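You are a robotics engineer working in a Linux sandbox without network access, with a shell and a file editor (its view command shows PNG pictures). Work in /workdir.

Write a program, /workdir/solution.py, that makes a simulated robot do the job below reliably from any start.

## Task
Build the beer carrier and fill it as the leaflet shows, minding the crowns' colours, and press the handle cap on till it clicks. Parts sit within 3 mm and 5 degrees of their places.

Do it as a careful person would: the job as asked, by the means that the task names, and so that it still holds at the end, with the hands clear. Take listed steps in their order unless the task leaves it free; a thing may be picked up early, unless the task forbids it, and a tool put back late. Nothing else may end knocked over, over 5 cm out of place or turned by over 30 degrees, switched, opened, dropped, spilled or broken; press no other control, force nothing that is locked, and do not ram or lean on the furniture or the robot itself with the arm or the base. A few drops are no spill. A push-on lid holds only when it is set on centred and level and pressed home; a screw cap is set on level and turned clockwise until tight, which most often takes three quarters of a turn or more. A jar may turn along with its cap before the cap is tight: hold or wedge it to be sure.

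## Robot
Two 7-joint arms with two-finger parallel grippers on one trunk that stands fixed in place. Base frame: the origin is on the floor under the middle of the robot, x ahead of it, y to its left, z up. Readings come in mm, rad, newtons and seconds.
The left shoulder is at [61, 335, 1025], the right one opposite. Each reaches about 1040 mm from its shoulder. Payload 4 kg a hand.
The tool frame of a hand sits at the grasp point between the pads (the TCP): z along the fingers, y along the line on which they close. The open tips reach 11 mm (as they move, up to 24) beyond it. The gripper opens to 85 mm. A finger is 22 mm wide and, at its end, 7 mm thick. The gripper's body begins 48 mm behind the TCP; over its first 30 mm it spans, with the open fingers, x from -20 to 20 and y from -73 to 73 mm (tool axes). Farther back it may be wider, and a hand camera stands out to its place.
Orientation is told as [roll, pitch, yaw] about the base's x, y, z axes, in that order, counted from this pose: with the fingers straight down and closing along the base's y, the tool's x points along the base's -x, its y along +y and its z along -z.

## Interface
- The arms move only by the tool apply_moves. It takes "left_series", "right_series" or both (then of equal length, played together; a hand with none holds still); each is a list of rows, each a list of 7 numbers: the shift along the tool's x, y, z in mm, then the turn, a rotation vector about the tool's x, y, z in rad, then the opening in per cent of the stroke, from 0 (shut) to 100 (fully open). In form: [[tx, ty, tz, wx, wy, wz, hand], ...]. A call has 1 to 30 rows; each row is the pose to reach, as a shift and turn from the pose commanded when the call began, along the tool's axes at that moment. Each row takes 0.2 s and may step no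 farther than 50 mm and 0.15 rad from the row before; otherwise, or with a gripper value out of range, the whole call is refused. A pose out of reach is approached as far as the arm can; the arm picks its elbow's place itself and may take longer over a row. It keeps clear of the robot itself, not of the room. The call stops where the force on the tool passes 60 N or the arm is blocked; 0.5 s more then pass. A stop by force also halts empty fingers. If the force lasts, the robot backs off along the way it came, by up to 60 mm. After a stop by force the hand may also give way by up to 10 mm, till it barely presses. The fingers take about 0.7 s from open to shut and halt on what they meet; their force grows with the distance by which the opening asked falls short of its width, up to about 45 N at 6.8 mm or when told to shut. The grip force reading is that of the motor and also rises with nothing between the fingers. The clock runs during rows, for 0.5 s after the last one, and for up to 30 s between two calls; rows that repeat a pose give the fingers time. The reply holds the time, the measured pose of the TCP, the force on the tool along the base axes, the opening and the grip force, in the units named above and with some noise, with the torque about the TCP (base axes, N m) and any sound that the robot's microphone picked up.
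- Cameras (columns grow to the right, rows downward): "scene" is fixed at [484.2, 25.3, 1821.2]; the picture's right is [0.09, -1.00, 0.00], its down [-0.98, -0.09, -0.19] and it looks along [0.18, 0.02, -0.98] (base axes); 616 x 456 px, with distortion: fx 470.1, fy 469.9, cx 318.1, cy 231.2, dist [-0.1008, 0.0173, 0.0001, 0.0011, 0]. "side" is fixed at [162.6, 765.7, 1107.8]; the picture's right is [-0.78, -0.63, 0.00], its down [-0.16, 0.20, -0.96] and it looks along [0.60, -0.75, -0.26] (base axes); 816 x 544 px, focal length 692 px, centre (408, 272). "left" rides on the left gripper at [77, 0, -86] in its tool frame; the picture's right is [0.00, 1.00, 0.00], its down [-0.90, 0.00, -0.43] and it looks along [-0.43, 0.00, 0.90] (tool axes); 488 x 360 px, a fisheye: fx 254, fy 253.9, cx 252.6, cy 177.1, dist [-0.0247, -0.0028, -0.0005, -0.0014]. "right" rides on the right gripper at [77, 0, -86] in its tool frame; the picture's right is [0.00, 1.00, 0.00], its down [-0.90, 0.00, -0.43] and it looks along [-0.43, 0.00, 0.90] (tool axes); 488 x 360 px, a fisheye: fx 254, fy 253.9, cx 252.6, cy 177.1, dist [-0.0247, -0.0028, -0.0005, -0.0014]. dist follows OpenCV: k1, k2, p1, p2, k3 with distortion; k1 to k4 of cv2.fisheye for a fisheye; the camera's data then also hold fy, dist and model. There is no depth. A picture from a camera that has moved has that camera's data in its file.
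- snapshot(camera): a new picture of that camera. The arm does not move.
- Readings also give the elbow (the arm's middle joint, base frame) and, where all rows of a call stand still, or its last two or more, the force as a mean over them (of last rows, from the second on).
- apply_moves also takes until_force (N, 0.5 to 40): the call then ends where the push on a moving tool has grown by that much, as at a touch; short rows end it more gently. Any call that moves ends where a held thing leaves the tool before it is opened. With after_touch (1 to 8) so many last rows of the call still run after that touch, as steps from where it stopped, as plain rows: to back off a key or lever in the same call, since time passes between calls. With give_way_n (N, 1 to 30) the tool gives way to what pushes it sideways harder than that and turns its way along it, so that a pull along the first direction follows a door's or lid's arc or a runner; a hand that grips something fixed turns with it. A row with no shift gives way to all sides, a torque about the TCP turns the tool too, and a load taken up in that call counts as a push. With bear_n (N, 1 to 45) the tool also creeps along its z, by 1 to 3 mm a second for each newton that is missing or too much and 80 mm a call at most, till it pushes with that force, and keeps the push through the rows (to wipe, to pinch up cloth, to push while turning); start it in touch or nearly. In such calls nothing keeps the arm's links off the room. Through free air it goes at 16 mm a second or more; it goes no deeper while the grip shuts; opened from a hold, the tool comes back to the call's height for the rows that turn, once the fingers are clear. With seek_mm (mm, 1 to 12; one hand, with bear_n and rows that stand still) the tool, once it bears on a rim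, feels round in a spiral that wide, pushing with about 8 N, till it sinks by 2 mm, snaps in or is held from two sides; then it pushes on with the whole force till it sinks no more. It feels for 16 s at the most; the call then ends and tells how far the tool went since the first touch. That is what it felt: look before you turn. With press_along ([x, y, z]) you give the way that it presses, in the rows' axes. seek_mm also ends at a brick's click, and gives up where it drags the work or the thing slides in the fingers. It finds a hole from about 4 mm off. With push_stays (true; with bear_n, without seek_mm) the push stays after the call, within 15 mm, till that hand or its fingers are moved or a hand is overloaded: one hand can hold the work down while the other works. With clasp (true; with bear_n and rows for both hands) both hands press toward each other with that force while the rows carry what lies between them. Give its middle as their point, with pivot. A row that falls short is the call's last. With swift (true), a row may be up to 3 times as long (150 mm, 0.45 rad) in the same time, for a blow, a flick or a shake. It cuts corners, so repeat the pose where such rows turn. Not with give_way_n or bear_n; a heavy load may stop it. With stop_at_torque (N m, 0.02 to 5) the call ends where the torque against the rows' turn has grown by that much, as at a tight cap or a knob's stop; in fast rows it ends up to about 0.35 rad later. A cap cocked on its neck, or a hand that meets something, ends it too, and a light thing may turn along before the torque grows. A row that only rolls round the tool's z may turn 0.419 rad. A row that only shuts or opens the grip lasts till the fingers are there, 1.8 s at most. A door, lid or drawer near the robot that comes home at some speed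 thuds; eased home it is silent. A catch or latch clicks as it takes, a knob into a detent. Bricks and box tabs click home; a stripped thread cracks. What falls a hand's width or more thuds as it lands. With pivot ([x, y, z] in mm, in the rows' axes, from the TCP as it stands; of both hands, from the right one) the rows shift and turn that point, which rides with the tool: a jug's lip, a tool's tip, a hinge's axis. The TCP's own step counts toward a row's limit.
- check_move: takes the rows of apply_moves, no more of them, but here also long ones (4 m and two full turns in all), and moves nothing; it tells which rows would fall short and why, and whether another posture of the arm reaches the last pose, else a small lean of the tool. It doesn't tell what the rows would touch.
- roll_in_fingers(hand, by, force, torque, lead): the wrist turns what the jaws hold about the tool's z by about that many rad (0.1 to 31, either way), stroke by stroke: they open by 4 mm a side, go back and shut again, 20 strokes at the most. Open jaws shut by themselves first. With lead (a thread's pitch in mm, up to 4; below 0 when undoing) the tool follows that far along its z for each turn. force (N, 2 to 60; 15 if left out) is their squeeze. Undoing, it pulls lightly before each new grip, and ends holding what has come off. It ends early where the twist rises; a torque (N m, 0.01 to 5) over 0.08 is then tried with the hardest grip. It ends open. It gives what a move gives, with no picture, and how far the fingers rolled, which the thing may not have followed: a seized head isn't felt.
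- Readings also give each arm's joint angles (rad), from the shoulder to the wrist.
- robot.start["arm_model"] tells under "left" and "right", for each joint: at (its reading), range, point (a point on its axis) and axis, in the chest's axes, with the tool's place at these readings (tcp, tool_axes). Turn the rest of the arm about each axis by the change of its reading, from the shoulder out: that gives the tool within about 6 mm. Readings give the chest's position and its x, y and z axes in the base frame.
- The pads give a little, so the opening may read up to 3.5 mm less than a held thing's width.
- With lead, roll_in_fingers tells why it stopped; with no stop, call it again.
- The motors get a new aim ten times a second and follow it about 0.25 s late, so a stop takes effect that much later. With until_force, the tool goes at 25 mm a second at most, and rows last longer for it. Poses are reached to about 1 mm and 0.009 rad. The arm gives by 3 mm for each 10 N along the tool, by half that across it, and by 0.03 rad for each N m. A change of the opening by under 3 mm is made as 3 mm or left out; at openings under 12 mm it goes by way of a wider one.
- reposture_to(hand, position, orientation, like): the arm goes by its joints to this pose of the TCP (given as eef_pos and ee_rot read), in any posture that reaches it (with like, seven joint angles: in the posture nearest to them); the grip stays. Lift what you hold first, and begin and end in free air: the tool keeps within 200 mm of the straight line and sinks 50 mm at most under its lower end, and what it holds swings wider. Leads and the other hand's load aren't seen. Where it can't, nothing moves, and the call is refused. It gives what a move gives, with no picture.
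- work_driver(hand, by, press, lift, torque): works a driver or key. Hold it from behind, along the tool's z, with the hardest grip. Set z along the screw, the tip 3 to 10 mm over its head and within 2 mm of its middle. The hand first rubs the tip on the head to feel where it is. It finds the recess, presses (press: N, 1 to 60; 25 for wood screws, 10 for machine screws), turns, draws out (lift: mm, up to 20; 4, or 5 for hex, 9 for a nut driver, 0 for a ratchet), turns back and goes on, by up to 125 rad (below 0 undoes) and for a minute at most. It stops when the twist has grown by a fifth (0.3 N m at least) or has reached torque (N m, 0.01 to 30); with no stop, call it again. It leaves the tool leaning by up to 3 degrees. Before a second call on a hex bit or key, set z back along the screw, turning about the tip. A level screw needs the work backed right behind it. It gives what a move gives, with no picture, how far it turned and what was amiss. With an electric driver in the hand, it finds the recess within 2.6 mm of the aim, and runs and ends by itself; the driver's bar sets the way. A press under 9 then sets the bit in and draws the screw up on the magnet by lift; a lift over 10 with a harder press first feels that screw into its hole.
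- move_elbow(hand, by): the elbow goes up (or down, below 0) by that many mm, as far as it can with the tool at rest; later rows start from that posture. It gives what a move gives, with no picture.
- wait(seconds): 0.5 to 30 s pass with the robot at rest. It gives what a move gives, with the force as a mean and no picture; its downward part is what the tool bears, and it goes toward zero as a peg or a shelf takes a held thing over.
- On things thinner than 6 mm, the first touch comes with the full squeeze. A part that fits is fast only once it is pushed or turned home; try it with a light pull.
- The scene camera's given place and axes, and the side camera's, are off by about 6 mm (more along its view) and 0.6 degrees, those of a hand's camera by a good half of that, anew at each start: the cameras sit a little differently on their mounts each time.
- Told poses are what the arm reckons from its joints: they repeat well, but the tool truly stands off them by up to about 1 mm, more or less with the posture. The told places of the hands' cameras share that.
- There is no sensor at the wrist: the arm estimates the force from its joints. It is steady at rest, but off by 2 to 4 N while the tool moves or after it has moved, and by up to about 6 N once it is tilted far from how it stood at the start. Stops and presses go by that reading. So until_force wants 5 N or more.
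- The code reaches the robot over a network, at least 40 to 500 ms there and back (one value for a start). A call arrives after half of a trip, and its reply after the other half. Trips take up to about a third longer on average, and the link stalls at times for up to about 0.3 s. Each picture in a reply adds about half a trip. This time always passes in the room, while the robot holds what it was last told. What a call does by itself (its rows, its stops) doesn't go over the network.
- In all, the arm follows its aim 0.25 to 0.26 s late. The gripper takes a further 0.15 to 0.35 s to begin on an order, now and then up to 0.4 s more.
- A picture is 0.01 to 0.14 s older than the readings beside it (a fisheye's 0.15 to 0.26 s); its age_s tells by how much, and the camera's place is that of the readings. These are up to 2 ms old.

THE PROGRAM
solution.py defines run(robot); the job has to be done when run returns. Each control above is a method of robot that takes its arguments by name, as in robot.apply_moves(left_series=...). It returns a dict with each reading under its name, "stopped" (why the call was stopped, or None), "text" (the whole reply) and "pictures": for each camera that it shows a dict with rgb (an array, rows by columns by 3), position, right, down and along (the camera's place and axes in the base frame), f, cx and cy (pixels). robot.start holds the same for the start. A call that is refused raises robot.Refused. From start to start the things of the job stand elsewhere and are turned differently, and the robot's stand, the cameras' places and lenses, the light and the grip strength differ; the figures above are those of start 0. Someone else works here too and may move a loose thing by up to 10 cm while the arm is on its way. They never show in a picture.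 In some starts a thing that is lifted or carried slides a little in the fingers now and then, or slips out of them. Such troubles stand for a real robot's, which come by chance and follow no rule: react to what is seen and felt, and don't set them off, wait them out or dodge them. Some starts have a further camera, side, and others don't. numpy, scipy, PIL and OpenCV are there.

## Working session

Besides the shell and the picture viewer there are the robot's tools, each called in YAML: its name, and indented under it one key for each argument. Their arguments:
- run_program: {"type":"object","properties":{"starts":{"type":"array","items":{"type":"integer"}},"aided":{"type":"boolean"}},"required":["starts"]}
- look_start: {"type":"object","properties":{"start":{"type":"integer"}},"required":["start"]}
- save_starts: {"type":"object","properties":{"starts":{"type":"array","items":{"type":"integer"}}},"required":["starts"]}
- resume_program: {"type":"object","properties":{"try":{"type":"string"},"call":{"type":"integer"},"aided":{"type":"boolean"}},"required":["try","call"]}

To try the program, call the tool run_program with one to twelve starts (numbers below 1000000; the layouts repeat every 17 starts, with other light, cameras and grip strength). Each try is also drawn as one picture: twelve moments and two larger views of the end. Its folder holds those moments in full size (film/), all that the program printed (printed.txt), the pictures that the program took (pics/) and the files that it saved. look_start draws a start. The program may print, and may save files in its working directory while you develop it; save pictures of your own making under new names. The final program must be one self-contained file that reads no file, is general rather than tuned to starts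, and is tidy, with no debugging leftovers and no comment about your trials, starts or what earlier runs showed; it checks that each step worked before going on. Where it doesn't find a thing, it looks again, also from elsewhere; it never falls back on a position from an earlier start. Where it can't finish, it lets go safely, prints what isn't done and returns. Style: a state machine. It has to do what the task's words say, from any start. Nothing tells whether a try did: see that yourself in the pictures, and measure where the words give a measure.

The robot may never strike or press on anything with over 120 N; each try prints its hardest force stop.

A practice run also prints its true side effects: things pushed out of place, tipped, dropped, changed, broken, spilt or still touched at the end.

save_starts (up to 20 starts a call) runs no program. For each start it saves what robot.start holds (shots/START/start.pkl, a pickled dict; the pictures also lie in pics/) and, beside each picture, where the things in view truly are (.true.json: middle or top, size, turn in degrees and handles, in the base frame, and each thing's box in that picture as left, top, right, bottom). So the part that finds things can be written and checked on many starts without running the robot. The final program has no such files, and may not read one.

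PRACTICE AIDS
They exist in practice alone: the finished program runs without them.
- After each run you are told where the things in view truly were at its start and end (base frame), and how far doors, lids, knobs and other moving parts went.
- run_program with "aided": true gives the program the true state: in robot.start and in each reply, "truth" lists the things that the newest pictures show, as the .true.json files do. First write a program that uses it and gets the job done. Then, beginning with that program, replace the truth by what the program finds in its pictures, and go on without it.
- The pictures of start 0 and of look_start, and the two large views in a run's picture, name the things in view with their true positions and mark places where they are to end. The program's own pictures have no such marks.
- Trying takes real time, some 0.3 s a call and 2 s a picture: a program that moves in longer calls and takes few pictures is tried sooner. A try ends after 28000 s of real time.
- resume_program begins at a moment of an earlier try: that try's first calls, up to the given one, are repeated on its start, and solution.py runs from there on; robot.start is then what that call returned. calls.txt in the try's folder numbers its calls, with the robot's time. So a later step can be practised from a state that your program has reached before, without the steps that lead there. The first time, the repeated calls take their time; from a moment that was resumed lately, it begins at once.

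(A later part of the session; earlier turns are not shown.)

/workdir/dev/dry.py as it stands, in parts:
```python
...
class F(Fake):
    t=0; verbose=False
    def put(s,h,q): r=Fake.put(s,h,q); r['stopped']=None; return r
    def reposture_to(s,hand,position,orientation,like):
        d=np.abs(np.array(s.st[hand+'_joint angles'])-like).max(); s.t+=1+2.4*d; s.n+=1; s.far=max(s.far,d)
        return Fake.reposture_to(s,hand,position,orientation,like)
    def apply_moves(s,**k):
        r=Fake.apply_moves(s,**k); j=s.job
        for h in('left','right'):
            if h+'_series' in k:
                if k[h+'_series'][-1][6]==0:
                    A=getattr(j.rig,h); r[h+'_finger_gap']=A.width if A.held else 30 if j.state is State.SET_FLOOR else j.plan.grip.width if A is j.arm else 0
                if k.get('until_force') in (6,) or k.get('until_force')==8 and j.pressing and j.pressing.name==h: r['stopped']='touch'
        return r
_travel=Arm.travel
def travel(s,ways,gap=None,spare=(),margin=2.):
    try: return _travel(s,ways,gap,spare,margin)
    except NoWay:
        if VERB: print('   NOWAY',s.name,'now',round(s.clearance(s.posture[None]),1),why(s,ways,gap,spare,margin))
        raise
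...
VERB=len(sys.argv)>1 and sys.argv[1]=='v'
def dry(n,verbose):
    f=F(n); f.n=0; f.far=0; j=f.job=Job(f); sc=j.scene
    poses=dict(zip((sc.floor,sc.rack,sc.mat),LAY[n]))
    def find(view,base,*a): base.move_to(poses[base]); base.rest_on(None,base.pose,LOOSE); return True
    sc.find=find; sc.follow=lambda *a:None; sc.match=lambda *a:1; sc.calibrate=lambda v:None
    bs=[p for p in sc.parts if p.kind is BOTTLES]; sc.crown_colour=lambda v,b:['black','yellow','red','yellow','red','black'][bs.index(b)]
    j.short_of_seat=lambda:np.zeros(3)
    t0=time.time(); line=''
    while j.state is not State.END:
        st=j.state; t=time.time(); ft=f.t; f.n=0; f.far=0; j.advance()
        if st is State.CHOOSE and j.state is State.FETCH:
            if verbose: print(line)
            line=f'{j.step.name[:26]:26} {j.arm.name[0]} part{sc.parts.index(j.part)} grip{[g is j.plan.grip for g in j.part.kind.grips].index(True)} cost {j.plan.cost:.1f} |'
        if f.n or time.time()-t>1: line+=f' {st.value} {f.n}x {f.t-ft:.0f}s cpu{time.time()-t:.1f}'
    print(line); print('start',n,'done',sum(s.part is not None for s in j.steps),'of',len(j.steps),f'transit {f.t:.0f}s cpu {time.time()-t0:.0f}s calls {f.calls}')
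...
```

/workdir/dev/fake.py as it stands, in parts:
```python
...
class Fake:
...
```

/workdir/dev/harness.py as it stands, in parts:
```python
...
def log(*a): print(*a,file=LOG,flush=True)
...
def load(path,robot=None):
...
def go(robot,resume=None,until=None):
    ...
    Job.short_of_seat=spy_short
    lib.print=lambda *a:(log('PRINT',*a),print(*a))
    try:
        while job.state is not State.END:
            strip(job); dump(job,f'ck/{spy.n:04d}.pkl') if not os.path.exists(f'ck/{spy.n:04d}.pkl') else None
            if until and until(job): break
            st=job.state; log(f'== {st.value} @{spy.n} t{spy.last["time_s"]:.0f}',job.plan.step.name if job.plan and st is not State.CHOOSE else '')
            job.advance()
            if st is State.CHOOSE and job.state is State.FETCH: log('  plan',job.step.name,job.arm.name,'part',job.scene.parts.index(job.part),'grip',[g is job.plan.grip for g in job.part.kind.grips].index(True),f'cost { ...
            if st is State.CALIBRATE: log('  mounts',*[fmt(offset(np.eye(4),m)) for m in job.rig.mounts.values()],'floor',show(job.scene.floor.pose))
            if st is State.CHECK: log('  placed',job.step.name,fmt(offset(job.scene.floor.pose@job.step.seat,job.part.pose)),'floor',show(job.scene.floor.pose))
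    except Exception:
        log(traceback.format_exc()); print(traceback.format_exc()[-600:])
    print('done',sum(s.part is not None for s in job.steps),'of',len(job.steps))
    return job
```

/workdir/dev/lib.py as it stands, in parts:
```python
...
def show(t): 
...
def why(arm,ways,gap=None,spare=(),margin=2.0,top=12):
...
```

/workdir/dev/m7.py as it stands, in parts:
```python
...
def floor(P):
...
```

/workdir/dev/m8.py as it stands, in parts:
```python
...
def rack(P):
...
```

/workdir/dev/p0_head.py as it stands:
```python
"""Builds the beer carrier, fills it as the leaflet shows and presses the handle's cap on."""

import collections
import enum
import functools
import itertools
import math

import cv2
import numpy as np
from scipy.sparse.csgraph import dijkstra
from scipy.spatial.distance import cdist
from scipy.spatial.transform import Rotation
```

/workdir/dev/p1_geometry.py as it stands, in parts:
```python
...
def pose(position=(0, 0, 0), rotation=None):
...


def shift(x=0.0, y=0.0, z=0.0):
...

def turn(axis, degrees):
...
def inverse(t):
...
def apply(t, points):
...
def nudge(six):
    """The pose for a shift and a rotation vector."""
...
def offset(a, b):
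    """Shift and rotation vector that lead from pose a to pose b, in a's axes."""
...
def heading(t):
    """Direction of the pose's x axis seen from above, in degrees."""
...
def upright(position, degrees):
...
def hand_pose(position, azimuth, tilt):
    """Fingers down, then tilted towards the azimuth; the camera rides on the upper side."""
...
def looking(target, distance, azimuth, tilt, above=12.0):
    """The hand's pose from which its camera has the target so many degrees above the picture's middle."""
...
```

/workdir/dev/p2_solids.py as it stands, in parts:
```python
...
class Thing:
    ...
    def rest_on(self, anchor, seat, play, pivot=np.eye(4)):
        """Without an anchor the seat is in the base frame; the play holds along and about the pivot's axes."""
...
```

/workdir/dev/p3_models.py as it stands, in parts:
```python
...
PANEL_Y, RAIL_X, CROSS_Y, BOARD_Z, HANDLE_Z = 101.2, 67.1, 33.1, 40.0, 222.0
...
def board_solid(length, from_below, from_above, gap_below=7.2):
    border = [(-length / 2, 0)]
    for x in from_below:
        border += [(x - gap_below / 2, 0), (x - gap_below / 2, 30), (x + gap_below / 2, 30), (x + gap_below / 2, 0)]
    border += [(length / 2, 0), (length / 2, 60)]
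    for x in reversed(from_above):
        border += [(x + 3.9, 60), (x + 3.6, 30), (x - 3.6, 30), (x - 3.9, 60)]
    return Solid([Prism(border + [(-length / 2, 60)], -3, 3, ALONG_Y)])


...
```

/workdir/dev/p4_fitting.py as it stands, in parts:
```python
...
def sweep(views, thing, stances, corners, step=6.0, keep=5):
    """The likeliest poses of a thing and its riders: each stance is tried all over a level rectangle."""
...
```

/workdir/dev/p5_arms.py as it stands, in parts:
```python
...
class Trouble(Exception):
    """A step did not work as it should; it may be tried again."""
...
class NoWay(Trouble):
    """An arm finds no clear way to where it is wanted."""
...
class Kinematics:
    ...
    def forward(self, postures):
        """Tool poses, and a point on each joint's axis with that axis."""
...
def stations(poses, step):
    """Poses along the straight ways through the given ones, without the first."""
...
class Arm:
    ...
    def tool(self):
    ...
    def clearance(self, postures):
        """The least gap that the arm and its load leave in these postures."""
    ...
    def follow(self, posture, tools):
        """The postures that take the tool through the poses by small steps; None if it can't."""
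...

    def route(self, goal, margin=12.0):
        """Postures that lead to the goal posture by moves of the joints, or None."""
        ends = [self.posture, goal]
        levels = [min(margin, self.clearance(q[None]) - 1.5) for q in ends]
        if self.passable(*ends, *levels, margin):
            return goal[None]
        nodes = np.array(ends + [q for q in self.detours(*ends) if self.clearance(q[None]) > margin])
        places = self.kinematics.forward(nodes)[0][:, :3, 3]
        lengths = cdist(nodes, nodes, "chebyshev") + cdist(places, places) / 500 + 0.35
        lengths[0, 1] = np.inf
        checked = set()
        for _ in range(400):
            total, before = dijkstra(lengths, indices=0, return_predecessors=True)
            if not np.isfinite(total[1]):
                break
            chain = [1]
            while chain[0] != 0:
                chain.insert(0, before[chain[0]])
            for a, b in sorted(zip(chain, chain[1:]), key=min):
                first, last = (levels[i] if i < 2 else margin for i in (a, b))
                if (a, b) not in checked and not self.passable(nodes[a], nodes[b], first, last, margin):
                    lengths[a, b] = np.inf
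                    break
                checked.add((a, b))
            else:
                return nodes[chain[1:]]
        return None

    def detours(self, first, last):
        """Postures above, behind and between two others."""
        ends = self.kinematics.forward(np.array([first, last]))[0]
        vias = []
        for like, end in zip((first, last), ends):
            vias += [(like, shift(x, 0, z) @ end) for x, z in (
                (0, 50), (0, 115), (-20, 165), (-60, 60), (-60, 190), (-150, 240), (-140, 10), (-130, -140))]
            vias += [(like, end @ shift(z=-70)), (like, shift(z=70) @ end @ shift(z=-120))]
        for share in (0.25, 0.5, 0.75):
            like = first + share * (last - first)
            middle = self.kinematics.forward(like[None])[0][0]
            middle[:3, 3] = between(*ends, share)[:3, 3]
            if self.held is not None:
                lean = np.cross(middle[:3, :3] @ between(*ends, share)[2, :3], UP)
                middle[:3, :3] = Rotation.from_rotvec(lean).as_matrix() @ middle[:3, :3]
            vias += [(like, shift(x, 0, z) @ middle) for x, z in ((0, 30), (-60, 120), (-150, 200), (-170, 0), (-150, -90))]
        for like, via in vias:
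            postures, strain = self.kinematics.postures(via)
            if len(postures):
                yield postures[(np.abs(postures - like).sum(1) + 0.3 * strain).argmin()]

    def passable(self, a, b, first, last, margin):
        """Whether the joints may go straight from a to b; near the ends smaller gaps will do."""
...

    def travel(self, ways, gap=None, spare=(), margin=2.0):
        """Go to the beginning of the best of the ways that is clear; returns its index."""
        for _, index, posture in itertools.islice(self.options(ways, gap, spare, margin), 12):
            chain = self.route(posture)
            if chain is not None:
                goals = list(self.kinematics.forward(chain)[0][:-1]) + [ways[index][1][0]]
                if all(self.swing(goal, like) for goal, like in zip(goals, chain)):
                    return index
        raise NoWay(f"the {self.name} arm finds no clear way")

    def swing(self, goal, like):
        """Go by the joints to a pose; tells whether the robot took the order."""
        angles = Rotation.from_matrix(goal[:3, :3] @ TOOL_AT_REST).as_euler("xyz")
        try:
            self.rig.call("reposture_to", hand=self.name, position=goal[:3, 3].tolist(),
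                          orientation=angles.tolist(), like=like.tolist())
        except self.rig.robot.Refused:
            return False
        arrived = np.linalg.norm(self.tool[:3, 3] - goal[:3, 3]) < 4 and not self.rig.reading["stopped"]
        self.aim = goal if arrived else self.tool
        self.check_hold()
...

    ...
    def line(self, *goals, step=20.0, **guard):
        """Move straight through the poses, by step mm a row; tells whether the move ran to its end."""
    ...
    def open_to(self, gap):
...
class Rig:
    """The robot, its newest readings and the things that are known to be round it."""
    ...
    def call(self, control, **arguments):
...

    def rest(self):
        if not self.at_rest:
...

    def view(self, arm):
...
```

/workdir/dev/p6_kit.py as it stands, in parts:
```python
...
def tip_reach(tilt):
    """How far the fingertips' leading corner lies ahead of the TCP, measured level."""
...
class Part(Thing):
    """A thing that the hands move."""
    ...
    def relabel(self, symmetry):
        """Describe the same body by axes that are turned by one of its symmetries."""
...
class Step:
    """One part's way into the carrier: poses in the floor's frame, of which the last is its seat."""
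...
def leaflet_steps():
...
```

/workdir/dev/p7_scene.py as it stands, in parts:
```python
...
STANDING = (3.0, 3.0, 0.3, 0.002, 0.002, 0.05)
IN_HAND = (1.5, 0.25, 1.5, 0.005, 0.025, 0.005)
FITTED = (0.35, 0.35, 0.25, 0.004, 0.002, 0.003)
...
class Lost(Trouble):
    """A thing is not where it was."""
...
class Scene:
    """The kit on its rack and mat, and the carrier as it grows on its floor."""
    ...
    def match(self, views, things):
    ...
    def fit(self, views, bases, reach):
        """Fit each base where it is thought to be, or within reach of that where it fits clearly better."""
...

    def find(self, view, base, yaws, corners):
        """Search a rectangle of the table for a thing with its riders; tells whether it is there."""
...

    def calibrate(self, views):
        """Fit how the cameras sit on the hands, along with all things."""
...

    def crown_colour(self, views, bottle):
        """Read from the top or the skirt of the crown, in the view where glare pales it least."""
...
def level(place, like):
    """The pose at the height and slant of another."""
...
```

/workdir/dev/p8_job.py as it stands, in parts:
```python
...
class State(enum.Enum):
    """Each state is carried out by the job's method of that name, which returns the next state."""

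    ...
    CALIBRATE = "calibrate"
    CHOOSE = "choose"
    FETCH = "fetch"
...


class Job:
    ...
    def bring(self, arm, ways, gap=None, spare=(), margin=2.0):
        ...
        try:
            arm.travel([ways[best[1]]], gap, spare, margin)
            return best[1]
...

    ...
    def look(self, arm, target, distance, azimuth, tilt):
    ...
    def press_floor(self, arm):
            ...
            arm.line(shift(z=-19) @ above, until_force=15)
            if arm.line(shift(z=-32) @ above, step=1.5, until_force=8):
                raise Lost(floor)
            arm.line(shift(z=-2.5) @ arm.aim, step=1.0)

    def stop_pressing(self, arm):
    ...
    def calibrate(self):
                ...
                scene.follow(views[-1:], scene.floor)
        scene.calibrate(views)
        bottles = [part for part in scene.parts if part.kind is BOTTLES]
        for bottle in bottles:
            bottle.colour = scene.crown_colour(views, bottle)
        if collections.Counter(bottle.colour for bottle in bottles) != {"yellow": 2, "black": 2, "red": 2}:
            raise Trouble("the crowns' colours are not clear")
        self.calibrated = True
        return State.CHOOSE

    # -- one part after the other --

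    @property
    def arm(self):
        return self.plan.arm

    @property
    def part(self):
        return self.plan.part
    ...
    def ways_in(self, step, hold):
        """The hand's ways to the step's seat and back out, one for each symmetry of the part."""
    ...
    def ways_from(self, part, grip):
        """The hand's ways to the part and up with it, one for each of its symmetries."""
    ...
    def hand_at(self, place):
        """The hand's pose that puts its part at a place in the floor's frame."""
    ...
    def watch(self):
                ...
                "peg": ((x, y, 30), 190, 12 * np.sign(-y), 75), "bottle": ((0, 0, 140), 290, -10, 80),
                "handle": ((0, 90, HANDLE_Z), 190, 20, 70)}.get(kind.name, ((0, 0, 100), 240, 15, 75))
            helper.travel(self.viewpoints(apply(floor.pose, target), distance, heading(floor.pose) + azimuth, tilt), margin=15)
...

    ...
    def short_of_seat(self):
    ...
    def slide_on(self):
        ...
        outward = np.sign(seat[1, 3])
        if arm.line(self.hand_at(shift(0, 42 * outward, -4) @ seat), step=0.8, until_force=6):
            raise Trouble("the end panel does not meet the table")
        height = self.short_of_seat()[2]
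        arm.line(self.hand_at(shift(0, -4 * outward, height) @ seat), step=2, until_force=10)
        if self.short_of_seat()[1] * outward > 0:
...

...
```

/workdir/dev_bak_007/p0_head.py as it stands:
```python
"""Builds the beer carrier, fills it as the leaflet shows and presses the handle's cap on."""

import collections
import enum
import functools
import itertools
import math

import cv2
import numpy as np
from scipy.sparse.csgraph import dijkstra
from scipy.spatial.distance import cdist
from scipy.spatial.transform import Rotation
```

View /workdir/v/a.png

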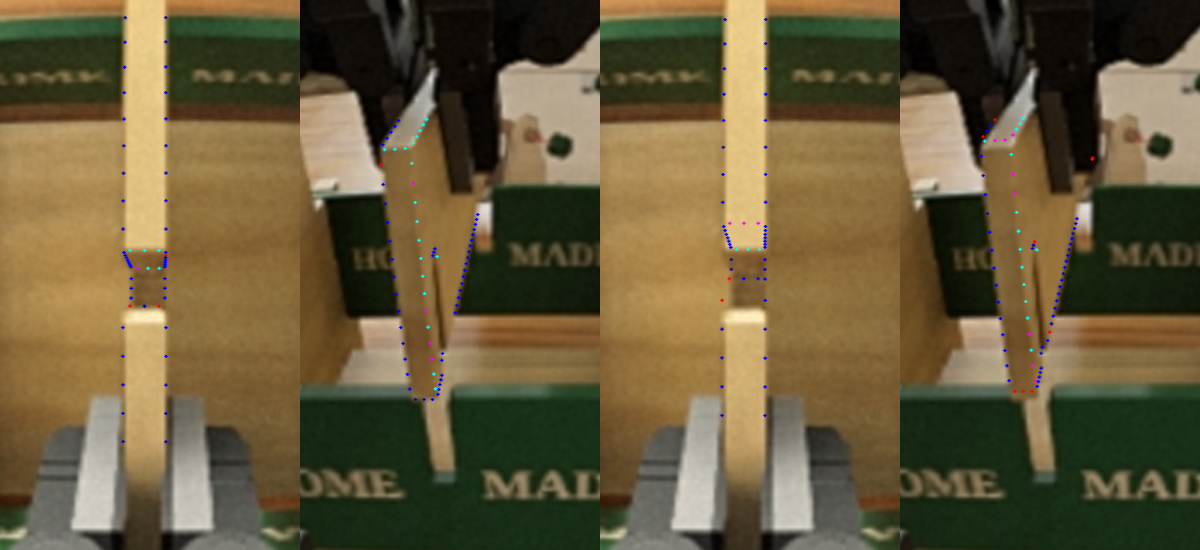

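```bash
cd /workdir/dev; cat > ed.py <<'E'
def sub(path,a,b,n=1):
    s=open(path).read(); assert s.count(a)>=1,(path,a); open(path,'w').write(s.replace(a,b,n))
def between(path,a,b,new):
    s=open(path).read(); i=s.index(a); j=s.index(b,i) if b else len(s); open(path,'w').write(s[:i]+new+s[j:])
E
python3 - <<'E'
from ed import *
sub('p3_models.py','[(x + 3.9, 60), (x + 3.6, 30), (x - 3.6, 30), (x - 3.9, 60)]','[(x + 4.1, 60), (x + 3.6, 30), (x - 3.6, 30), (x - 4.1, 60)]')
# ---- router: further rounds with scattered postures
between('p5_arms.py','    def route(self','    def detours(self','''    def route(self, goal, margin=12.0, wide=False):
        """Postures that lead to the goal posture by moves of the joints, or None."""
        ends = [self.posture, goal]
        levels = [min(margin, self.clearance(q[None]) - 1.5) for q in ends]
        if self.passable(*ends, *levels, margin):
            return goal[None]
        vias = itertools.chain(self.detours(*ends), self.scatter(*ends) if wide else ())
        nodes = np.array(ends + [q for q in vias if self.clearance(q[None]) > margin])
        places = self.kinematics.forward(nodes)[0][:, :3, 3]
        lengths = cdist(nodes, nodes, "chebyshev") + cdist(places, places) / 500 + 0.35
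        lengths[0, 1] = np.inf
        checked = set()
        for _ in range(1200 if wide else 300):
            total, before = dijkstra(lengths, indices=0, return_predecessors=True)
            if not np.isfinite(total[1]):
                break
            chain = [1]
            while chain[0] != 0:
                chain.insert(0, before[chain[0]])
            for a, b in sorted(zip(chain, chain[1:]), key=min):
                first, last = (levels[i] if i < 2 else margin for i in (a, b))
                if (a, b) not in checked and not self.passable(nodes[a], nodes[b], first, last, margin):
                    lengths[a, b] = np.inf
                    break
                checked.add((a, b))
            else:
                return nodes[chain[1:]]
        return None

    def scatter(self, first, last):
        """Postures strewn round the way between two others, with the hand slanted much as it is at the ends."""
        chance = np.random.default_rng(0)
        ends = self.kinematics.forward(np.array([first, last]))[0]
        for share in np.linspace(-0.3, 1.3, 90).clip(0, 1):
            like = first + share * (last - first)
            via = self.kinematics.forward(like[None])[0][0]
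            lean = np.cross(via[:3, :3] @ between(*ends, share)[2, :3], UP)
            via[:3, :3] = Rotation.from_rotvec(lean + chance.normal(0, (0.06, 0.06, 0.25))).as_matrix() @ via[:3, :3]
            via[:3, 3] = between(*ends, share)[:3, 3] + chance.uniform((-200, -90, -60), (60, 90, 220)) * chance.uniform(0.3, 1.2)
            postures, strain = self.kinematics.postures(via)
            if len(postures):
                yield postures[(np.abs(postures - like).sum(1) + 0.3 * strain).argmin()]

''')
between('p5_arms.py','    def travel(self','    def swing(self','''    def travel(self, ways, gap=None, spare=(), margin=2.0, thorough=True):
        """Go to the beginning of the best of the ways that is clear; returns its index."""
        options = list(itertools.islice(self.options(ways, gap, spare, margin), 8))
        for wide in (False, True) if thorough else (False,):
            for _, index, posture in options[:4] if wide else options:
                chain = self.route(posture, wide=wide)
                if chain is not None:
                    goals = list(self.kinematics.forward(chain)[0][:-1]) + [ways[index][1][0]]
                    if all(self.swing(goal, like) for goal, like in zip(goals, chain)):
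                        return index
        raise NoWay(f"the {self.name} arm finds no clear way")

''')
J='p8_job.py'
sub(J,'arm.travel([ways[best[1]]], gap, spare, margin)','arm.travel([ways[best[1]]], gap, spare, margin, thorough=False)')
sub(J,'''            if arm.line(shift(z=-32) @ above, step=1.5, until_force=8):
                raise Lost(floor)
            arm.line(shift(z=-2.5) @ arm.aim, step=1.0)
''','''            arm.line(shift(z=-32) @ above, step=1.5, until_force=12)
            if arm.tool[2, 3] < above[2, 3] - 29:
                raise Lost(floor)
''')
between(J,'''        scene.calibrate(views)''','''    # -- one part after''','''        scene.calibrate(views)
        self.calibrated = True
        return State.READ_CROWNS

    def read_crowns(self):
        scene, views = self.scene, []
        bottles = [part for part in scene.parts if part.kind is BOTTLES]
        for azimuth, tilt in ((-45, 35), (0, 45), (30, 35), (-80, 20)):
            views.append(self.look(self.rig.right, apply(scene.mat.pose, (64, 0, 170)), 260, azimuth, tilt))
            scene.follow(views[-1:], scene.mat)
            for bottle in bottles:
                bottle.colour = scene.crown_colour(views, bottle)
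            if collections.Counter(bottle.colour for bottle in bottles) == {"yellow": 2, "black": 2, "red": 2}:
                return State.CHOOSE
        raise Trouble("the crowns' colours are not clear")

''')
sub(J,'''    CHOOSE = "choose"''','''    READ_CROWNS = "read_crowns"
    CHOOSE = "choose"''')
sub(J,'''        if arm.line(self.hand_at(shift(0, 42 * outward, -4) @ seat), step=0.8, until_force=6):
            raise Trouble("the end panel does not meet the table")
        height = self.short_of_seat()[2]
''','''        arm.line(self.hand_at(shift(0, 42 * outward, -3.5) @ seat), step=1.0, until_force=8)
        height = self.short_of_seat()[2]
        if abs(height) > 2.2:
            raise Trouble("the end panel does not meet the table where it should")
''')
sub(J,'''"handle": ((0, 90, HANDLE_Z), 190, 20, 70)}''','''"handle": ((0, 90, HANDLE_Z), 190, 20, 70),
                "cross divider": ((0, y, 110), 240, 42, 70)}''')
E
python3 dry.py q 1 14 4 12 15 16 2>&1 | cut -c1-200
```

```text
Traceback (most recent call last):
  File "/workdir/dev/dry.py", line 44, in <module>
    for n in sys.argv[2:]: dry(int(n),sys.argv[1]=='v')
                           ~~~^^^^^^^^^^^^^^^^^^^^^^^^^
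  File "/workdir/dev/dry.py", line 37, in dry
    st=j.state; t=time.time(); ft=f.t; f.n=0; f.far=0; j.advance()
                                                       ~~~~~~~~~^^
  File "/workdir/dev/p8_job.py", line 46, in advance
    self.state = getattr(self, self.state.value)()
                 ~~~~~~~~~~~~~~~~~~~~~~~~~~~~~~~^^
  File "/workdir/dev/p8_job.py", line 142, in set_floor
    self.bring(arm, [ways[index]], spare=[floor])
    ~~~~~~~~~~^^^^^^^^^^^^^^^^^^^^^^^^^^^^^^^^^^^
  File "/workdir/dev/p8_job.py", line 62, in bring
    arm.travel([ways[best[1]]], gap, spare, margin, thorough=False)
    ~~~~~~~~~~^^^^^^^^^^^^^^^^^^^^^^^^^^^^^^^^^^^^^^^^^^^^^^^^^^^^^
TypeError: travel() got an unexpected keyword argument 'thorough'
```

```bash
cd /workdir/dev; python3 - <<'E'
from ed import *
sub('dry.py','''def travel(s,ways,gap=None,spare=(),margin=2.):
    try: return _travel(s,ways,gap,spare,margin)
    except NoWay:
        if VERB:''','''def travel(s,ways,gap=None,spare=(),margin=2.,thorough=True):
    try: return _travel(s,ways,gap,spare,margin,thorough)
    except NoWay:
        if thorough:''')
sub('dry.py',"    j.short_of_seat=lambda:np.zeros(3)","    j.short_of_seat=lambda:np.zeros(3)\n    f.pressed=lambda:None")
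sub('dry.py',"        return r\n_travel","        return r\n    def floor_touch(s): pass\n_travel")
sub('dry.py',"        r=Fake.apply_moves(s,**k); j=s.job","""        j=s.job
        if k.get('until_force')==12 and j.pressing and j.pressing.name+'_series' in k: k={**k,j.pressing.name+'_series':k[j.pressing.name+'_series'][:4]}
        r=Fake.apply_moves(s,**k)""")
sub('dry.py',"                if k.get('until_force') in (6,) or k.get('until_force')==8 and j.pressing and j.pressing.name==h: r['stopped']='touch'\n","")
E
(python3 dry.py q 1 14 4 > /tmp/d1 2>&1 &  python3 dry.py q 12 15 16 > /tmp/d2 2>&1; wait); cat /tmp/d1 /tmp/d2 | cut -c1-330
```

```text
handle cap                 r part18 grip0 cost 1.6 | fetch 2x 7s cpu0.3 carry 2x 5s cpu0.2 finish 2x 7s cpu0.1
start 1 done 19 of 19 transit 545s cpu 59s calls 409
handle cap                 r part18 grip0 cost 1.6 | fetch 3x 9s cpu0.5 carry 2x 5s cpu0.3 finish 2x 6s cpu0.1
start 14 done 19 of 19 transit 543s cpu 57s calls 409
   NOWAY right now 5.8 4:OK 29 other | 14:OK 20 other | 15:OK 28 end panel | 19:OK 30 bottle | 22:OK 21 end panel | 23:OK 30 bottle | 25:OK 26 side rail | 26:OK 30 bottle | 27:OK 20 other | 28:OK 25 other | 29:OK 30 bottle | 33:OK 30 bottle | 0:ik(0) | 3:arm-other 6 | 5:ik(0) | 6:hand-end panel -8.3 | 7:ik(0) | 9:ik(0) | 10:ik(0
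check: the right arm finds no clear way
left cross divider         l part5 grip4 cost 1.1 | fetch 2x 5s cpu0.5 carry 3x 6s cpu1.5 align 2x 6s cpu0.2 check 0x 0s cpu4.0
start 4 done 9 of 19 transit 376s cpu 31s calls 243
handle cap                 r part18 grip0 cost 1.6 | fetch 2x 7s cpu0.3 carry 2x 5s cpu0.2 finish 2x 7s cpu0.1
start 12 done 19 of 19 transit 541s cpu 49s calls 403
choose: there is no way to fit the left cross divider
right cross divider        l part5 grip4 cost 1.5 | fetch 3x 6s cpu0.5 carry 3x 6s cpu1.7 align 3x 13s cpu3.2 check 1x 2s cpu0.1
start 15 done 9 of 19 transit 347s cpu 21s calls 225
handle cap                 r part18 grip0 cost 1.7 | fetch 3x 9s cpu0.5 carry 2x 5s cpu0.2 finish 2x 7s cpu0.1
start 16 done 19 of 19 transit 539s cpu 54s calls 407
```

```bash
cd /workdir/dev; cat > t9.py <<'E'
import sys; sys.argv=['x','q']
import dry
from lib import *
old=Job.recover
def rec(j,t):
    step=next(s for s in j.steps if s.part is None); fitted=[s.part for s in j.steps]; a=j.rig.left
    print(show(j.scene.rack.pose),show(j.scene.floor.pose))
    for p in [p for p in j.scene.parts if p.kind is step.kind and p not in fitted]:
      for i,g in enumerate(step.kind.grips):
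        gap=g.width+step.kind.slack
        print(j.scene.parts.index(p),i,'FROM',why(a,j.ways_from(p,g),gap,[p]),' IN',why(a,j.ways_in(step,inverse(g.tool)),gap,[p]))
    return old(j,t)
Job.recover=rec
dry.dry(15,False)
E
python3 t9.py | cut -c1-220
```

```text
[680.63 321.51 739.96] rpy [-0.01 -0.02  1.52] [620.22  25.56 740.  ] rpy [ 0.  0. -0.]
6 0 FROM 0:hand-end panel 1.7 | 1:span  IN 0:hand-end panel -2.5 | 1:span
6 1 FROM 0:hand-end panel 1.2 | 1:span  IN 0:OK 3 end panel | 1:span
6 2 FROM 0:hand-end panel 0.9 | 1:span  IN 0:OK 7 side rail | 1:span
6 3 FROM 0:hand-end panel 1.5 | 1:span  IN 0:hand-end panel -0.9 | 1:span
6 4 FROM 0:hand-end panel 1.0 | 1:span  IN 0:OK 7 end panel | 1:span
6 5 FROM 0:hand-end panel 0.8 | 1:span  IN 0:OK 5 side rail | 1:span
choose: there is no way to fit the left cross divider
right cross divider        l part5 grip4 cost 1.5 | fetch 3x 6s cpu0.5 carry 3x 6s cpu2.1 align 3x 13s cpu3.6 check 1x 2s cpu0.1 choose 0x 0s cpu1.1
start 15 done 9 of 19 transit 347s cpu 27s calls 225
```

```bash
cd /workdir/dev; cat > p8_job.py <<'E'
# ----------------------------------------------------------------------------
# The job as a state machine
# ----------------------------------------------------------------------------

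Plan = collections.namedtuple("Plan", "cost arm part grip step margin")
MOST_TRIES = 6


class State(enum.Enum):
    """Each state is carried out by the job's method of that name, which returns the next state."""

    SURVEY = "survey"
    SET_FLOOR = "set_floor"
    CALIBRATE = "calibrate"
    READ_CROWNS = "read_crowns"
    CHOOSE = "choose"
    FETCH = "fetch"
    CARRY = "carry"
    ALIGN = "align"
    SLIDE_ON = "slide_on"
    LOWER = "lower"
    THREAD = "thread"
    PRESS_CAP = "press_cap"
    RELEASE = "release"
    CHECK = "check"
    BACK_OUT = "back_out"
    SEARCH = "search"
    FINISH = "finish"
    END = "end"


class Job:
    def __init__(self, robot):
        self.rig = Rig(robot)
        self.scene = Scene(self.rig)
        self.steps = leaflet_steps()
        self.state = State.SURVEY
        self.plan = self.pressing = self.lost = None
        self.calibrated = self.crowns_read = False
        self.tries = 0

    def run(self):
        while self.state is not State.END:
            self.advance()

    def advance(self):
        try:
            self.state = getattr(self, self.state.value)()
        except Trouble as trouble:
            self.state = self.recover(trouble)

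    def recover(self, trouble):
        print(f"{self.state.value}: {trouble}")
        self.tries += 1
        if self.tries >= MOST_TRIES or isinstance(trouble, Slipped) or self.state in (State.FINISH, State.PRESS_CAP):
            return State.END
        if isinstance(trouble, Lost) and trouble.thing.anchor not in (arm.hand for arm in self.rig.arms):
            self.lost = trouble.thing
            return State.SEARCH
        if self.state in (State.SURVEY, State.SET_FLOOR, State.SEARCH, State.CHECK):
            return self.state
        if self.state in (State.ALIGN, State.SLIDE_ON, State.LOWER, State.THREAD):
            return State.BACK_OUT
        return self.resume()

    def resume(self):
        """The state with which the job goes on."""
        if not self.calibrated:
            return State.CALIBRATE
        if not self.crowns_read:
            return State.READ_CROWNS
        return State.CARRY if self.plan and self.arm.held is self.part and self.step.part is None else State.CHOOSE

    # -- getting about --

    def bring(self, arm, ways, gap=None, spare=(), margin=2.0):
        """Take the arm to the beginning of the best way, the other arm making room if need be."""
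        best = next(arm.options(ways, gap, spare, margin, alone=True), None)
        if best is None:
            raise NoWay(f"the {arm.name} arm can't get there")
        try:
            arm.travel([ways[best[1]]], gap, spare, margin, thorough=False)
            return best[1]
        except NoWay:
            if not self.busy(arm.other):
                self.park(arm.other)
            return arm.travel(ways, gap, spare, margin)

    def busy(self, arm):
        """Whether the arm holds a part in its seat."""
        return any(step.part is arm.held is not None for step in self.steps)

    def park(self, arm):
        self.stop_pressing(arm)
        slants = [arm.tool] if arm.held else [hand_pose((0, 0, 0), *slant) for slant in ((0, 20), (90, 0), (-90, 0), (180, -10))]
        arm.travel([(cost, [pose((x, arm.side * y, 1100), slant[:3, :3])])
                    for cost, x, y in ((0, 370, 430), (1, 470, 470), (1, 560, 500)) for slant in slants], margin=12)

    def viewpoints(self, target, distance, azimuth, tilt):
        return [(abs(aside) / 25 + abs(slant) / 25 + further / 100,
                 [looking(target, distance + further, azimuth + aside, min(tilt + slant, 85))])
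                for aside in (0, -15, 15, -30, 30) for slant in (0, -15, 15) for further in (0, 50, 110)]

    def look(self, arm, target, distance, azimuth, tilt):
        self.stop_pressing(arm)
        self.bring(arm, self.viewpoints(target, distance, azimuth, tilt), margin=12)
        return self.rig.view(arm)

    def press_floor(self, arm):
        """Hold the floor down with the shut fingertips."""
        if self.pressing is None:
            floor = self.scene.floor
            arm.open_to(0)
            touches = [(abs(tilt - 55) / 30 + abs(azimuth) / 40,
                        floor.pose @ hand_pose((-10, 0, FLOOR_TOP + tip_reach(90 - tilt)), azimuth, tilt))
                       for tilt in (55, 65, 45) for azimuth in (0, 15, -15)]
            ways = [(cost, [shift(z=25) @ touch, shift(z=3) @ touch]) for cost, touch in touches]
            above = ways[arm.travel(ways, spare=[floor])][1][0]
            self.scene.follow([self.rig.view(arm)], floor)
            self.pressing = arm
            arm.line(shift(z=-19) @ above, until_force=15)
            arm.line(shift(z=-32) @ above, step=1.5, until_force=12)
            if arm.tool[2, 3] < above[2, 3] - 29.5:
                raise Lost(floor)

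    def stop_pressing(self, arm):
        if self.pressing is arm:
            self.pressing = None
            arm.line(shift(z=30) @ arm.aim)

    # -- finding the kit --

    def overview(self, arm):
        """A picture from well above everything, from another place at each try."""
        self.stop_pressing(arm)
        again = self.tries % 3
        place = (480 - 25 * again, arm.side * (190 + 45 * again), 1045 + 25 * again)
        self.bring(arm, [(0, [hand_pose(place, -8 * again * arm.side, 42)])], margin=10)
        return self.rig.view(arm)

    def survey(self):
        scene = self.scene
        left, right = [self.overview(arm) for arm in self.rig.arms]
        for base, views, yaws, corners in (
                (scene.rack, [left], range(-16, 17, 4), ((580, 220), (840, 460))),
                (scene.mat, [right], range(-16, 17, 4), ((580, -400), (840, -160))),
                (scene.floor, [left, right], range(-45, 46, 5), ((560, -100), (820, 160)))):
            if not any(scene.find(view, base, [upright((0, 0, TABLE_Z), yaw) for yaw in yaws], corners) for view in views):
                raise Trouble(f"the {base.name} is not in sight")
        self.rig.things = [scene.table, scene.leaflet] + scene.things
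        return State.SET_FLOOR

    def search(self):
        """Look for a thing that somebody has moved."""
        scene, thing = self.scene, self.lost
        middle = thing.pose[:2, 3]
        stances = [shift(z=thing.pose[2, 3]) @ turn("z", yaw) @ pose(rotation=thing.pose[:3, :3]) for yaw in range(-45, 46, 5)]
        for arm in sorted(self.rig.arms, key=lambda arm: -arm.side * middle[1]):
            if arm.held is None and scene.find(self.overview(arm), thing, stances, (middle - 125, middle + 125)):
                break
        else:
            raise Trouble(f"the {thing.name} is not in sight")
        astray = offset(self.bench(), scene.floor.pose)
        if not scene.floor.riders and (np.linalg.norm(astray[:2]) > 6 or abs(astray[5]) > 0.06):
            return State.SET_FLOOR
        return self.resume()

    def bench(self):
        """Where both arms reach the carrier best: between rack and mat, level with their near parts."""
        left, right = apply(self.scene.rack.pose, (-100, -135, 0)), apply(self.scene.mat.pose, (-104, 135, 0))
        return shift(right[0], (left[1] + right[1]) / 2 - 5, TABLE_Z)

    def set_floor(self):
        floor, bench = self.scene.floor, self.bench()
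        ways = [(grip.cost, [floor.pose @ end @ grip.tool @ shift(z=-55), floor.pose @ end @ grip.tool, bench @ end @ grip.tool,
                             bench @ end @ grip.tool @ shift(z=-55)]) for end in HALF_TURNS for grip in FLOORS.grips]
        for arm in self.rig.arms:
            if arm.held is not None:
                self.park(arm)
        choices = [(best[0], best[1], arm) for arm in self.rig.arms if arm.held is None
                   for best in itertools.islice(arm.options(ways, 50, [floor], 3.0, alone=True), 1)]
        if not choices:
            raise NoWay("no tenon of the floor can be gripped")
        _, index, arm = min(choices, key=lambda choice: choice[0])
        grip = inverse(floor.pose) @ ways[index][1][1]
        arm.open_to(50)
        self.bring(arm, [ways[index]], spare=[floor])
        self.scene.follow([self.rig.view(arm)], floor)
        self.close_on(arm, floor.pose @ grip, 30)
        arm.line(bench @ grip, step=8, until_force=25)
        floor.put(level(arm.tool @ inverse(grip), bench))
        arm.open_to(50)
        arm.line(arm.aim @ shift(z=-55))
        self.scene.follow([self.rig.view(arm)], floor)
        return self.resume()

    def calibrate(self):
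        scene, views = self.scene, []
        middle = apply(scene.floor.pose, (20, 0, FLOOR_TOP))
        for arm, tray in ((self.rig.right, scene.mat), (self.rig.left, scene.rack)):
            arm.open_to(85)
            for target, distance, azimuth, tilt in (
                    (middle, 250, 50 * arm.side, 35), (middle, 220, 0, 72), (middle, 240, -60 * arm.side, 50),
                    ((middle + 2 * tray.pose[:3, 3]) / 3 + (30, 0, 30), 400, 0, 45)):
                views.append(self.look(arm, target, distance, azimuth, tilt))
                scene.follow(views[-1:], scene.floor)
        scene.calibrate(views)
        self.calibrated, self.tries = True, 0
        return State.READ_CROWNS

    def read_crowns(self):
        scene, views = self.scene, []
        bottles = [part for part in scene.parts if part.kind is BOTTLES]
        for azimuth, tilt in ((-30, 35), (0, 50), (30, 35), (-70, 20)):
            views.append(self.look(self.rig.right, apply(scene.mat.pose, (64, 0, 170)), 260, azimuth, tilt))
            scene.follow(views[-1:], scene.mat)
            for bottle in bottles:
                bottle.colour = scene.crown_colour(views, bottle)
            if collections.Counter(bottle.colour for bottle in bottles) == {"yellow": 2, "black": 2, "red": 2}:
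                self.crowns_read = True
                return State.CHOOSE
        raise Trouble("the crowns' colours are not clear")

    # -- one part after the other --

    @property
    def arm(self):
        return self.plan.arm

    @property
    def part(self):
        return self.plan.part

    @property
    def step(self):
        return self.plan.step

    def ways_in(self, step, hold):
        """The hand's ways to the step's seat and back out, one for each symmetry of the part."""
        ways = []
        for symmetry in step.kind.symmetries:
            poses = [self.scene.floor.pose @ place @ symmetry @ inverse(hold) for place in step.way]
            ways.append((0, poses + [poses[-1] @ shift(z=-45)]))
        return ways

    def ways_from(self, part, grip):
        """The hand's ways to the part and up with it, one for each of its symmetries."""
        grasps = [part.pose @ symmetry @ grip.tool for symmetry in part.kind.symmetries]
        return [(0, [grasp @ shift(z=-50), grasp, shift(z=part.kind.lift) @ grasp]) for grasp in grasps]

    def plan_for(self, step, parts, margin):
        """The best arm, part and grip that serve both for taking the part and for putting it in."""
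        plans = []
        for arm, grip in itertools.product([arm for arm in self.rig.arms if arm.name in step.hands], step.kind.grips):
            gap = grip.width + step.kind.slack
            for part in parts:
                for cost, _, posture in itertools.islice(arm.options(self.ways_from(part, grip), gap, [part], margin, True), 1):
                    rest = arm.options(self.ways_in(step, inverse(grip.tool)), gap, [part], margin, True, posture)
                    plans += [Plan(grip.cost + cost + more, arm, part, grip, step, margin)
                              for more, _, _ in itertools.islice(rest, 1)]
        return min(plans, key=lambda plan: plan.cost, default=None)

    def plan_regrip(self, step, parts, margin):
        """A plan that stands a part on the table behind the carrier, from where it can be taken as the step needs."""
        for y, yaw in itertools.product((0, -35, 35), (90, 65, 115)):
            stop = Step(f"{step.name}, stood on the table", step.kind, ("left", "right"), upright((140, y, 0), yaw), shift(z=25))
            stand_in = Part(step.kind, None, self.scene.floor.pose @ stop.seat)
            plan = self.plan_for(step, [stand_in], margin) and self.plan_for(stop, parts, margin)
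            if plan:
                return plan
        return None

    def choose(self):
        step = next((step for step in self.steps if step.part is None), None)
        if step is None:
            return State.FINISH
        fitted = [each.part for each in self.steps]
        parts = [part for part in self.scene.parts if part.kind is step.kind and part.colour == step.colour and part not in fitted]
        for margin in (2.5, 0.5, -1.0):
            self.plan = self.plan_for(step, parts, margin) or step.kind is PEGS and self.plan_regrip(step, parts, margin)
            if self.plan:
                return State.FETCH
        raise NoWay(f"there is no way to fit the {step.name}")

    def close_on(self, arm, grasp, width):
        """Go in round a thing and shut the fingers on it."""
        if not arm.line(grasp @ shift(z=-40), grasp, step=6, until_force=12):
            arm.line(arm.aim @ shift(z=-40))
            raise Trouble("the fingers met something on their way in")
        gap = arm.gap
        arm.open_to(0)
        if abs(arm.gap - width) > 3.5:
            arm.open_to(gap)
            arm.line(arm.aim @ shift(z=-40))
            raise Trouble("the fingers did not shut on what they should")

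    def fetch(self):
        arm, part, grip = self.arm, self.part, self.plan.grip
        self.stop_pressing(arm)
        arm.open_to(grip.width + part.kind.slack)
        part.relabel(part.kind.symmetries[self.bring(arm, self.ways_from(part, grip), None, [part], self.plan.margin - 0.5)])
        views = [self.rig.view(arm)]
        self.scene.follow(views, part.anchor or part)
        if self.scene.match(views, [part]) < 0.3:
            raise Lost(part)
        self.close_on(arm, part.pose @ grip.tool, grip.width)
        slide = offset(np.eye(4), inverse(arm.tool) @ part.pose @ grip.tool) * (1, 0, 1, 0, 1, 0)
        part.rest_on(arm.hand, nudge(slide) @ inverse(grip.tool), IN_HAND, grip.tool)
        part.pose, arm.held, arm.width = part.expected, part, arm.gap
        if not arm.line(shift(z=part.kind.lift) @ arm.aim, step=8, until_force=30):
            raise Trouble(f"the {part.name} does not come up")
        return State.CARRY

    def carry(self):
        index = self.bring(self.arm, self.ways_in(self.step, self.part.seat), margin=self.plan.margin - 1 - self.tries)
        self.part.relabel(inverse(self.part.kind.symmetries[index]))
        return State.ALIGN

    def hand_at(self, place):
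        """The hand's pose that puts its part at a place in the floor's frame."""
        return self.scene.floor.pose @ place @ inverse(self.part.seat)

    def post_helper(self, target=None):
        """Bring the other hand to where it holds the floor, or where it sees the part and its seat."""
        helper, kind, floor = self.arm.other, self.step.kind, self.scene.floor
        if kind is PANELS:
            self.press_floor(helper)
        elif helper.held is None:
            self.stop_pressing(helper)
            helper.open_to(85)
            x, y, z = self.step.seat[:3, 3]
            middle, distance, azimuth, tilt = {
                "peg": ((x, y, 30), 190, 12 * np.sign(-y), 75), "bottle": ((0, 0, 140), 290, -10, 80),
                "handle": ((0, 90, HANDLE_Z), 190, 20, 70),
                "cross divider": ((0, y, 110), 240, 42, 70)}.get(kind.name, ((0, 0, 100), 240, 15, 75))
            azimuth += heading(floor.pose) + (0, -20, 20)[self.tries % 3]
            with contextlib.suppress(NoWay):
                helper.travel(self.viewpoints(apply(floor.pose, target or middle), distance, azimuth, tilt), margin=15)

    def watch(self):
        """Bring the carrier and the held part up to date from both hands' pictures."""
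        self.scene.follow([self.rig.view(arm) for arm in self.rig.arms], self.scene.floor, self.part)

    def align(self):
        arm, way = self.arm, self.step.way
        self.post_helper()
        for place in way[:-1]:
            if place is way[0] or place is way[-2] and self.step.kind in (LONG_DIVIDERS, BOTTLES):
                self.watch()
            if not arm.line(self.hand_at(place), step=5, until_force=10) and place is way[0]:
                raise Trouble(f"the {self.part.name} met something on its way")
        return {"end panel": State.SLIDE_ON, "handle": State.THREAD, "cap": State.PRESS_CAP}.get(self.part.name, State.LOWER)

    def short_of_seat(self):
        return apply(inverse(self.scene.floor.pose), self.part.pose[:3, 3]) - self.step.seat[:3, 3]

    def slide_on(self):
        arm, seat = self.arm, self.step.seat
        outward = np.sign(seat[1, 3])
        arm.line(self.hand_at(shift(0, 42 * outward, -3.5) @ seat), step=1.0, until_force=8)
        height = self.short_of_seat()[2]
        if abs(height) > 2.2:
            raise Trouble("the end panel does not meet the table where it should")
        arm.line(self.hand_at(shift(0, 41 * outward, height) @ seat))
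        arm.line(self.hand_at(shift(0, -4 * outward, height) @ seat), step=2, until_force=10)
        if self.short_of_seat()[1] * outward > 1.0:
            raise Trouble("the end panel does not slide home")
        arm.line(self.hand_at(shift(0, 0, height) @ seat), step=2)
        return State.RELEASE

    def lower(self):
        self.arm.line(self.hand_at(shift(z=-1.0) @ self.step.seat), step=2.5, until_force=10)
        if self.short_of_seat()[2] > 2.0:
            raise Trouble(f"the {self.part.name} does not go down into its seat")
        return State.RELEASE

    def thread(self):
        arm, seat = self.arm, self.step.seat
        for out in (42, 0):
            arm.line(self.hand_at(shift(y=out) @ seat), step=4, until_force=9)
            if self.short_of_seat()[1] > out + 2.5:
                raise Trouble("the handle does not go through")
            if out:
                self.post_helper((0, -80, HANDLE_Z))
                self.watch()
                arm.line(self.hand_at(shift(y=out) @ seat))
        self.step.part, self.tries = self.part, 0
        return State.CHOOSE

    def press_cap(self):
        """Press the cap on bit by bit, while the other hand makes up for its own give and so keeps the handle still."""
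        arm, backer = self.arm, self.arm.other
        inward, held_at = self.scene.floor.pose[:3, 1], backer.tool[:3, 3]
        arm.line(self.hand_at(shift(y=-4) @ self.step.seat), step=1.5, until_force=8)
        for _ in range(20):
            give = (backer.tool[:3, 3] - held_at) @ inward
            self.rig.together({arm: shift(*2.5 * inward) @ arm.aim, backer: shift(*-(give + 0.5) * inward) @ backer.aim})
            if self.rig.heard("click") or abs(arm.force @ inward) > 50:
                break
        clicked = self.rig.heard("click")
        self.rig.together({each: shift(*((each.tool - each.aim)[:3, 3] @ inward) * inward) @ each.aim for each in self.rig.arms})
        if not clicked:
            raise Trouble("the cap does not click")
        return State.RELEASE

    def release(self):
        arm, part = self.arm, self.part
        arm.held = None
        part.rest_on(self.scene.floor, self.step.seat, FITTED)
        part.pose = part.expected
        arm.open_to(self.plan.grip.width + part.kind.slack)
        arm.line(arm.aim @ shift(z=-45), step=8)
        return State.CHECK

    def check(self):
        scene, part, step = self.scene, self.part, self.step
        if self.tries:
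            self.post_helper()
        views = [self.rig.view(arm) for arm in self.rig.arms]
        part.rest_on(scene.floor, step.seat, (3, 3, 3, 0.02, 0.02, 0.03))
        scene.follow(views, scene.floor)
        miss = offset(part.expected, part.pose)
        if scene.match(views, [part]) < 0.4 or np.linalg.norm(miss[:3]) > (4.5 if part.kind is BOTTLES else 2.5):
            raise Trouble(f"the {step.name} is not in its place")
        if step in self.steps:
            step.part = part.rest_on(scene.floor, step.seat, STANDING if part.kind is BOTTLES else FITTED)
        else:
            part.rest_on(None, level(part.pose, part.expected), (2, 2, 0.3, 0.002, 0.002, 0.05))
        self.tries = 0
        return State.CHOOSE

    def back_out(self):
        """Take the part back along its way, to try again."""
        way = [self.hand_at(place) for place in self.step.way]
        gaps = [min(np.linalg.norm((t - self.arm.aim)[:3, 3]) for t in [a] + stations([a, b], 1.0)) for a, b in zip(way, way[1:])]
        self.arm.line(*way[int(np.argmin(gaps))::-1], step=5, until_force=25)
        return State.ALIGN

    def finish(self):
        for arm in self.rig.arms:
            if arm.held is not None:
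                arm.held.rest_on(self.scene.floor, inverse(self.scene.floor.pose) @ arm.held.pose, FITTED)
                arm.held = None
                arm.open_to(arm.gap + 16)
                arm.line(arm.aim @ shift(z=-45), step=8)
            self.park(arm)
        return State.END


def run(robot):
    Job(robot).run()
E
python3 - <<'E'
from ed import *
sub('p0_head.py','import collections\n','import collections\nimport contextlib\n')
between('p7_scene.py','    def find(self','    def calibrate(self','''    def find(self, view, base, stances, corners):
        """Search a rectangle of the table for a thing with its riders; tells whether it is there."""
        before, results = base.pose, []
        base.rest_on(None, before, LOOSE)
        for place in sweep([view], base, stances, corners, keep=4):
            base.put(place)
            self.fit([view], [base], 7.0)
            results.append((self.match([view], base.family), base.pose))
        share, place = max(results, key=lambda result: result[0])
        base.put(place if share > 0.65 else before)
        if share > 0.65:
            self.fit([view], [base], 2.0)
        return share > 0.65

''')
sub('p5_arms.py','''    def rest(self):''','''    def together(self, goals):
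        """Move both hands a short way at once."""
        rows = {}
        for arm, goal in goals.items():
            rows.update(arm.rows([between(arm.aim, goal, share) for share in (0.5, 1.0, 1.0)]))
        stopped = self.call("apply_moves", **rows)["stopped"]
        for arm, goal in goals.items():
            arm.aim = arm.tool if stopped else goal

    def heard(self, sound):
        return sound in self.reading["text"]

    def rest(self):''')
sub('harness.py',"job.state is State.FETCH: log(","job.state is State.FETCH and job.plan: log(")
sub('dry.py',"        return r\n    def floor_touch","        r['text']='click'; return r\n    def floor_touch")
E
sed -i "s/def find(view,base,\*a): base.move_to(poses\[base\]); base.rest_on(None,base.pose,LOOSE); return True/def find(view,base,*a): base.rest_on(None,base.pose,LOOSE); base.put(poses[base]); return True/" dry.py
(python3 dry.py q 0 1 2 3 4 5 6 7 8 > /tmp/d1 2>&1 &  python3 dry.py q 9 10 11 12 13 14 15 16 > /tmp/d2 2>&1; wait); cat /tmp/d1 /tmp/d2 | grep -v "^handle cap" | cut -c1-250
```

```text
start 0 done 19 of 19 transit 517s cpu 47s calls 387
start 1 done 19 of 19 transit 523s cpu 62s calls 388
start 2 done 19 of 19 transit 512s cpu 51s calls 388
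start 3 done 19 of 19 transit 518s cpu 51s calls 387
   NOWAY right now 30.0 0:OK 16 other | 5:OK 30 bottle | 6:OK 30 bottle | 7:OK 30 bottle | 9:OK 15 other | 10:OK 30 bottle | 11:OK 30 bottle | 14:OK 30 bottle | 15:OK 30 bottle | 16:OK 30 bottle | 17:OK 30 bottle | 28:OK 30 bottle | 1:ik(0) | 2:ik(0)
start 4 done 19 of 19 transit 497s cpu 64s calls 381
start 5 done 19 of 19 transit 509s cpu 57s calls 385
start 6 done 19 of 19 transit 512s cpu 62s calls 387
start 7 done 19 of 19 transit 511s cpu 55s calls 385
start 8 done 19 of 19 transit 515s cpu 56s calls 391
start 9 done 19 of 19 transit 511s cpu 48s calls 388
   NOWAY right now 30.0 0:OK 16 other | 6:OK 30 bottle | 7:OK 30 bottle | 9:OK 15 other | 10:OK 30 bottle | 11:OK 30 bottle | 14:OK 30 bottle | 15:OK 30 bottle | 16:OK 30 bottle | 17:OK 30 bottle | 28:OK 30 bottle | 29:OK 30 bottle | 1:ik(0) | 2:ik(0
start 10 done 19 of 19 transit 505s cpu 65s calls 384
start 11 done 19 of 19 transit 518s cpu 52s calls 390
start 12 done 19 of 19 transit 519s cpu 55s calls 385
start 13 done 19 of 19 transit 515s cpu 49s calls 390
start 14 done 19 of 19 transit 511s cpu 58s calls 387
start 15 done 19 of 19 transit 524s cpu 70s calls 394
start 16 done 19 of 19 transit 514s cpu 56s calls 389
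```

```bash
cd /workdir/dev; python3 -c "
import json;d=json.load(open('/workdir/shots/0/pics/000_scene.true.json')) if __import__('os').path.exists('/workdir/shots/0/pics/000_scene.true.json') else None
print(d if d is None else (d[:2] if isinstance(d,list) else {k:(v[:2] if isinstance(v,list) else v) for k,v in d.items()}))"; ls /workdir/shots/0 /workdir/shots/0/pics | head -20; ls /workdir/runs/007_start2/pics | head -5
```

```text
{'time_s': 0.0, 'things': [{'name': 'carrier floor', 'centre': [673.0, 41.0, 752.0], 'size': [264.0, 126.0, 24.0], 'yaw': -99.0, 'tilt': 0, 'foot_top_z': [740.0, 764.0], 'box': [256, 202, 378, 275]}, {'name': 'end panel', 'centre': [700.0, 459.0, 872.0], 'size': [170.0, 9.0, 247.0], 'yaw': 3.0, 'tilt': 0, 'foot_top_z': [749.0, 996.0], 'box': [94, 162, 148, 245]}]}
/workdir/shots/0:
pics
start.pkl

/workdir/shots/0/pics:
000_left.json
000_left.png
000_left.true.json
000_right.json
000_right.png
000_right.true.json
000_scene.json
000_scene.png
000_scene.true.json
000_side.json
000_side.png
000_side.true.json
000_left.json
000_left.png
000_right.json
000_right.png
000_scene.json
```

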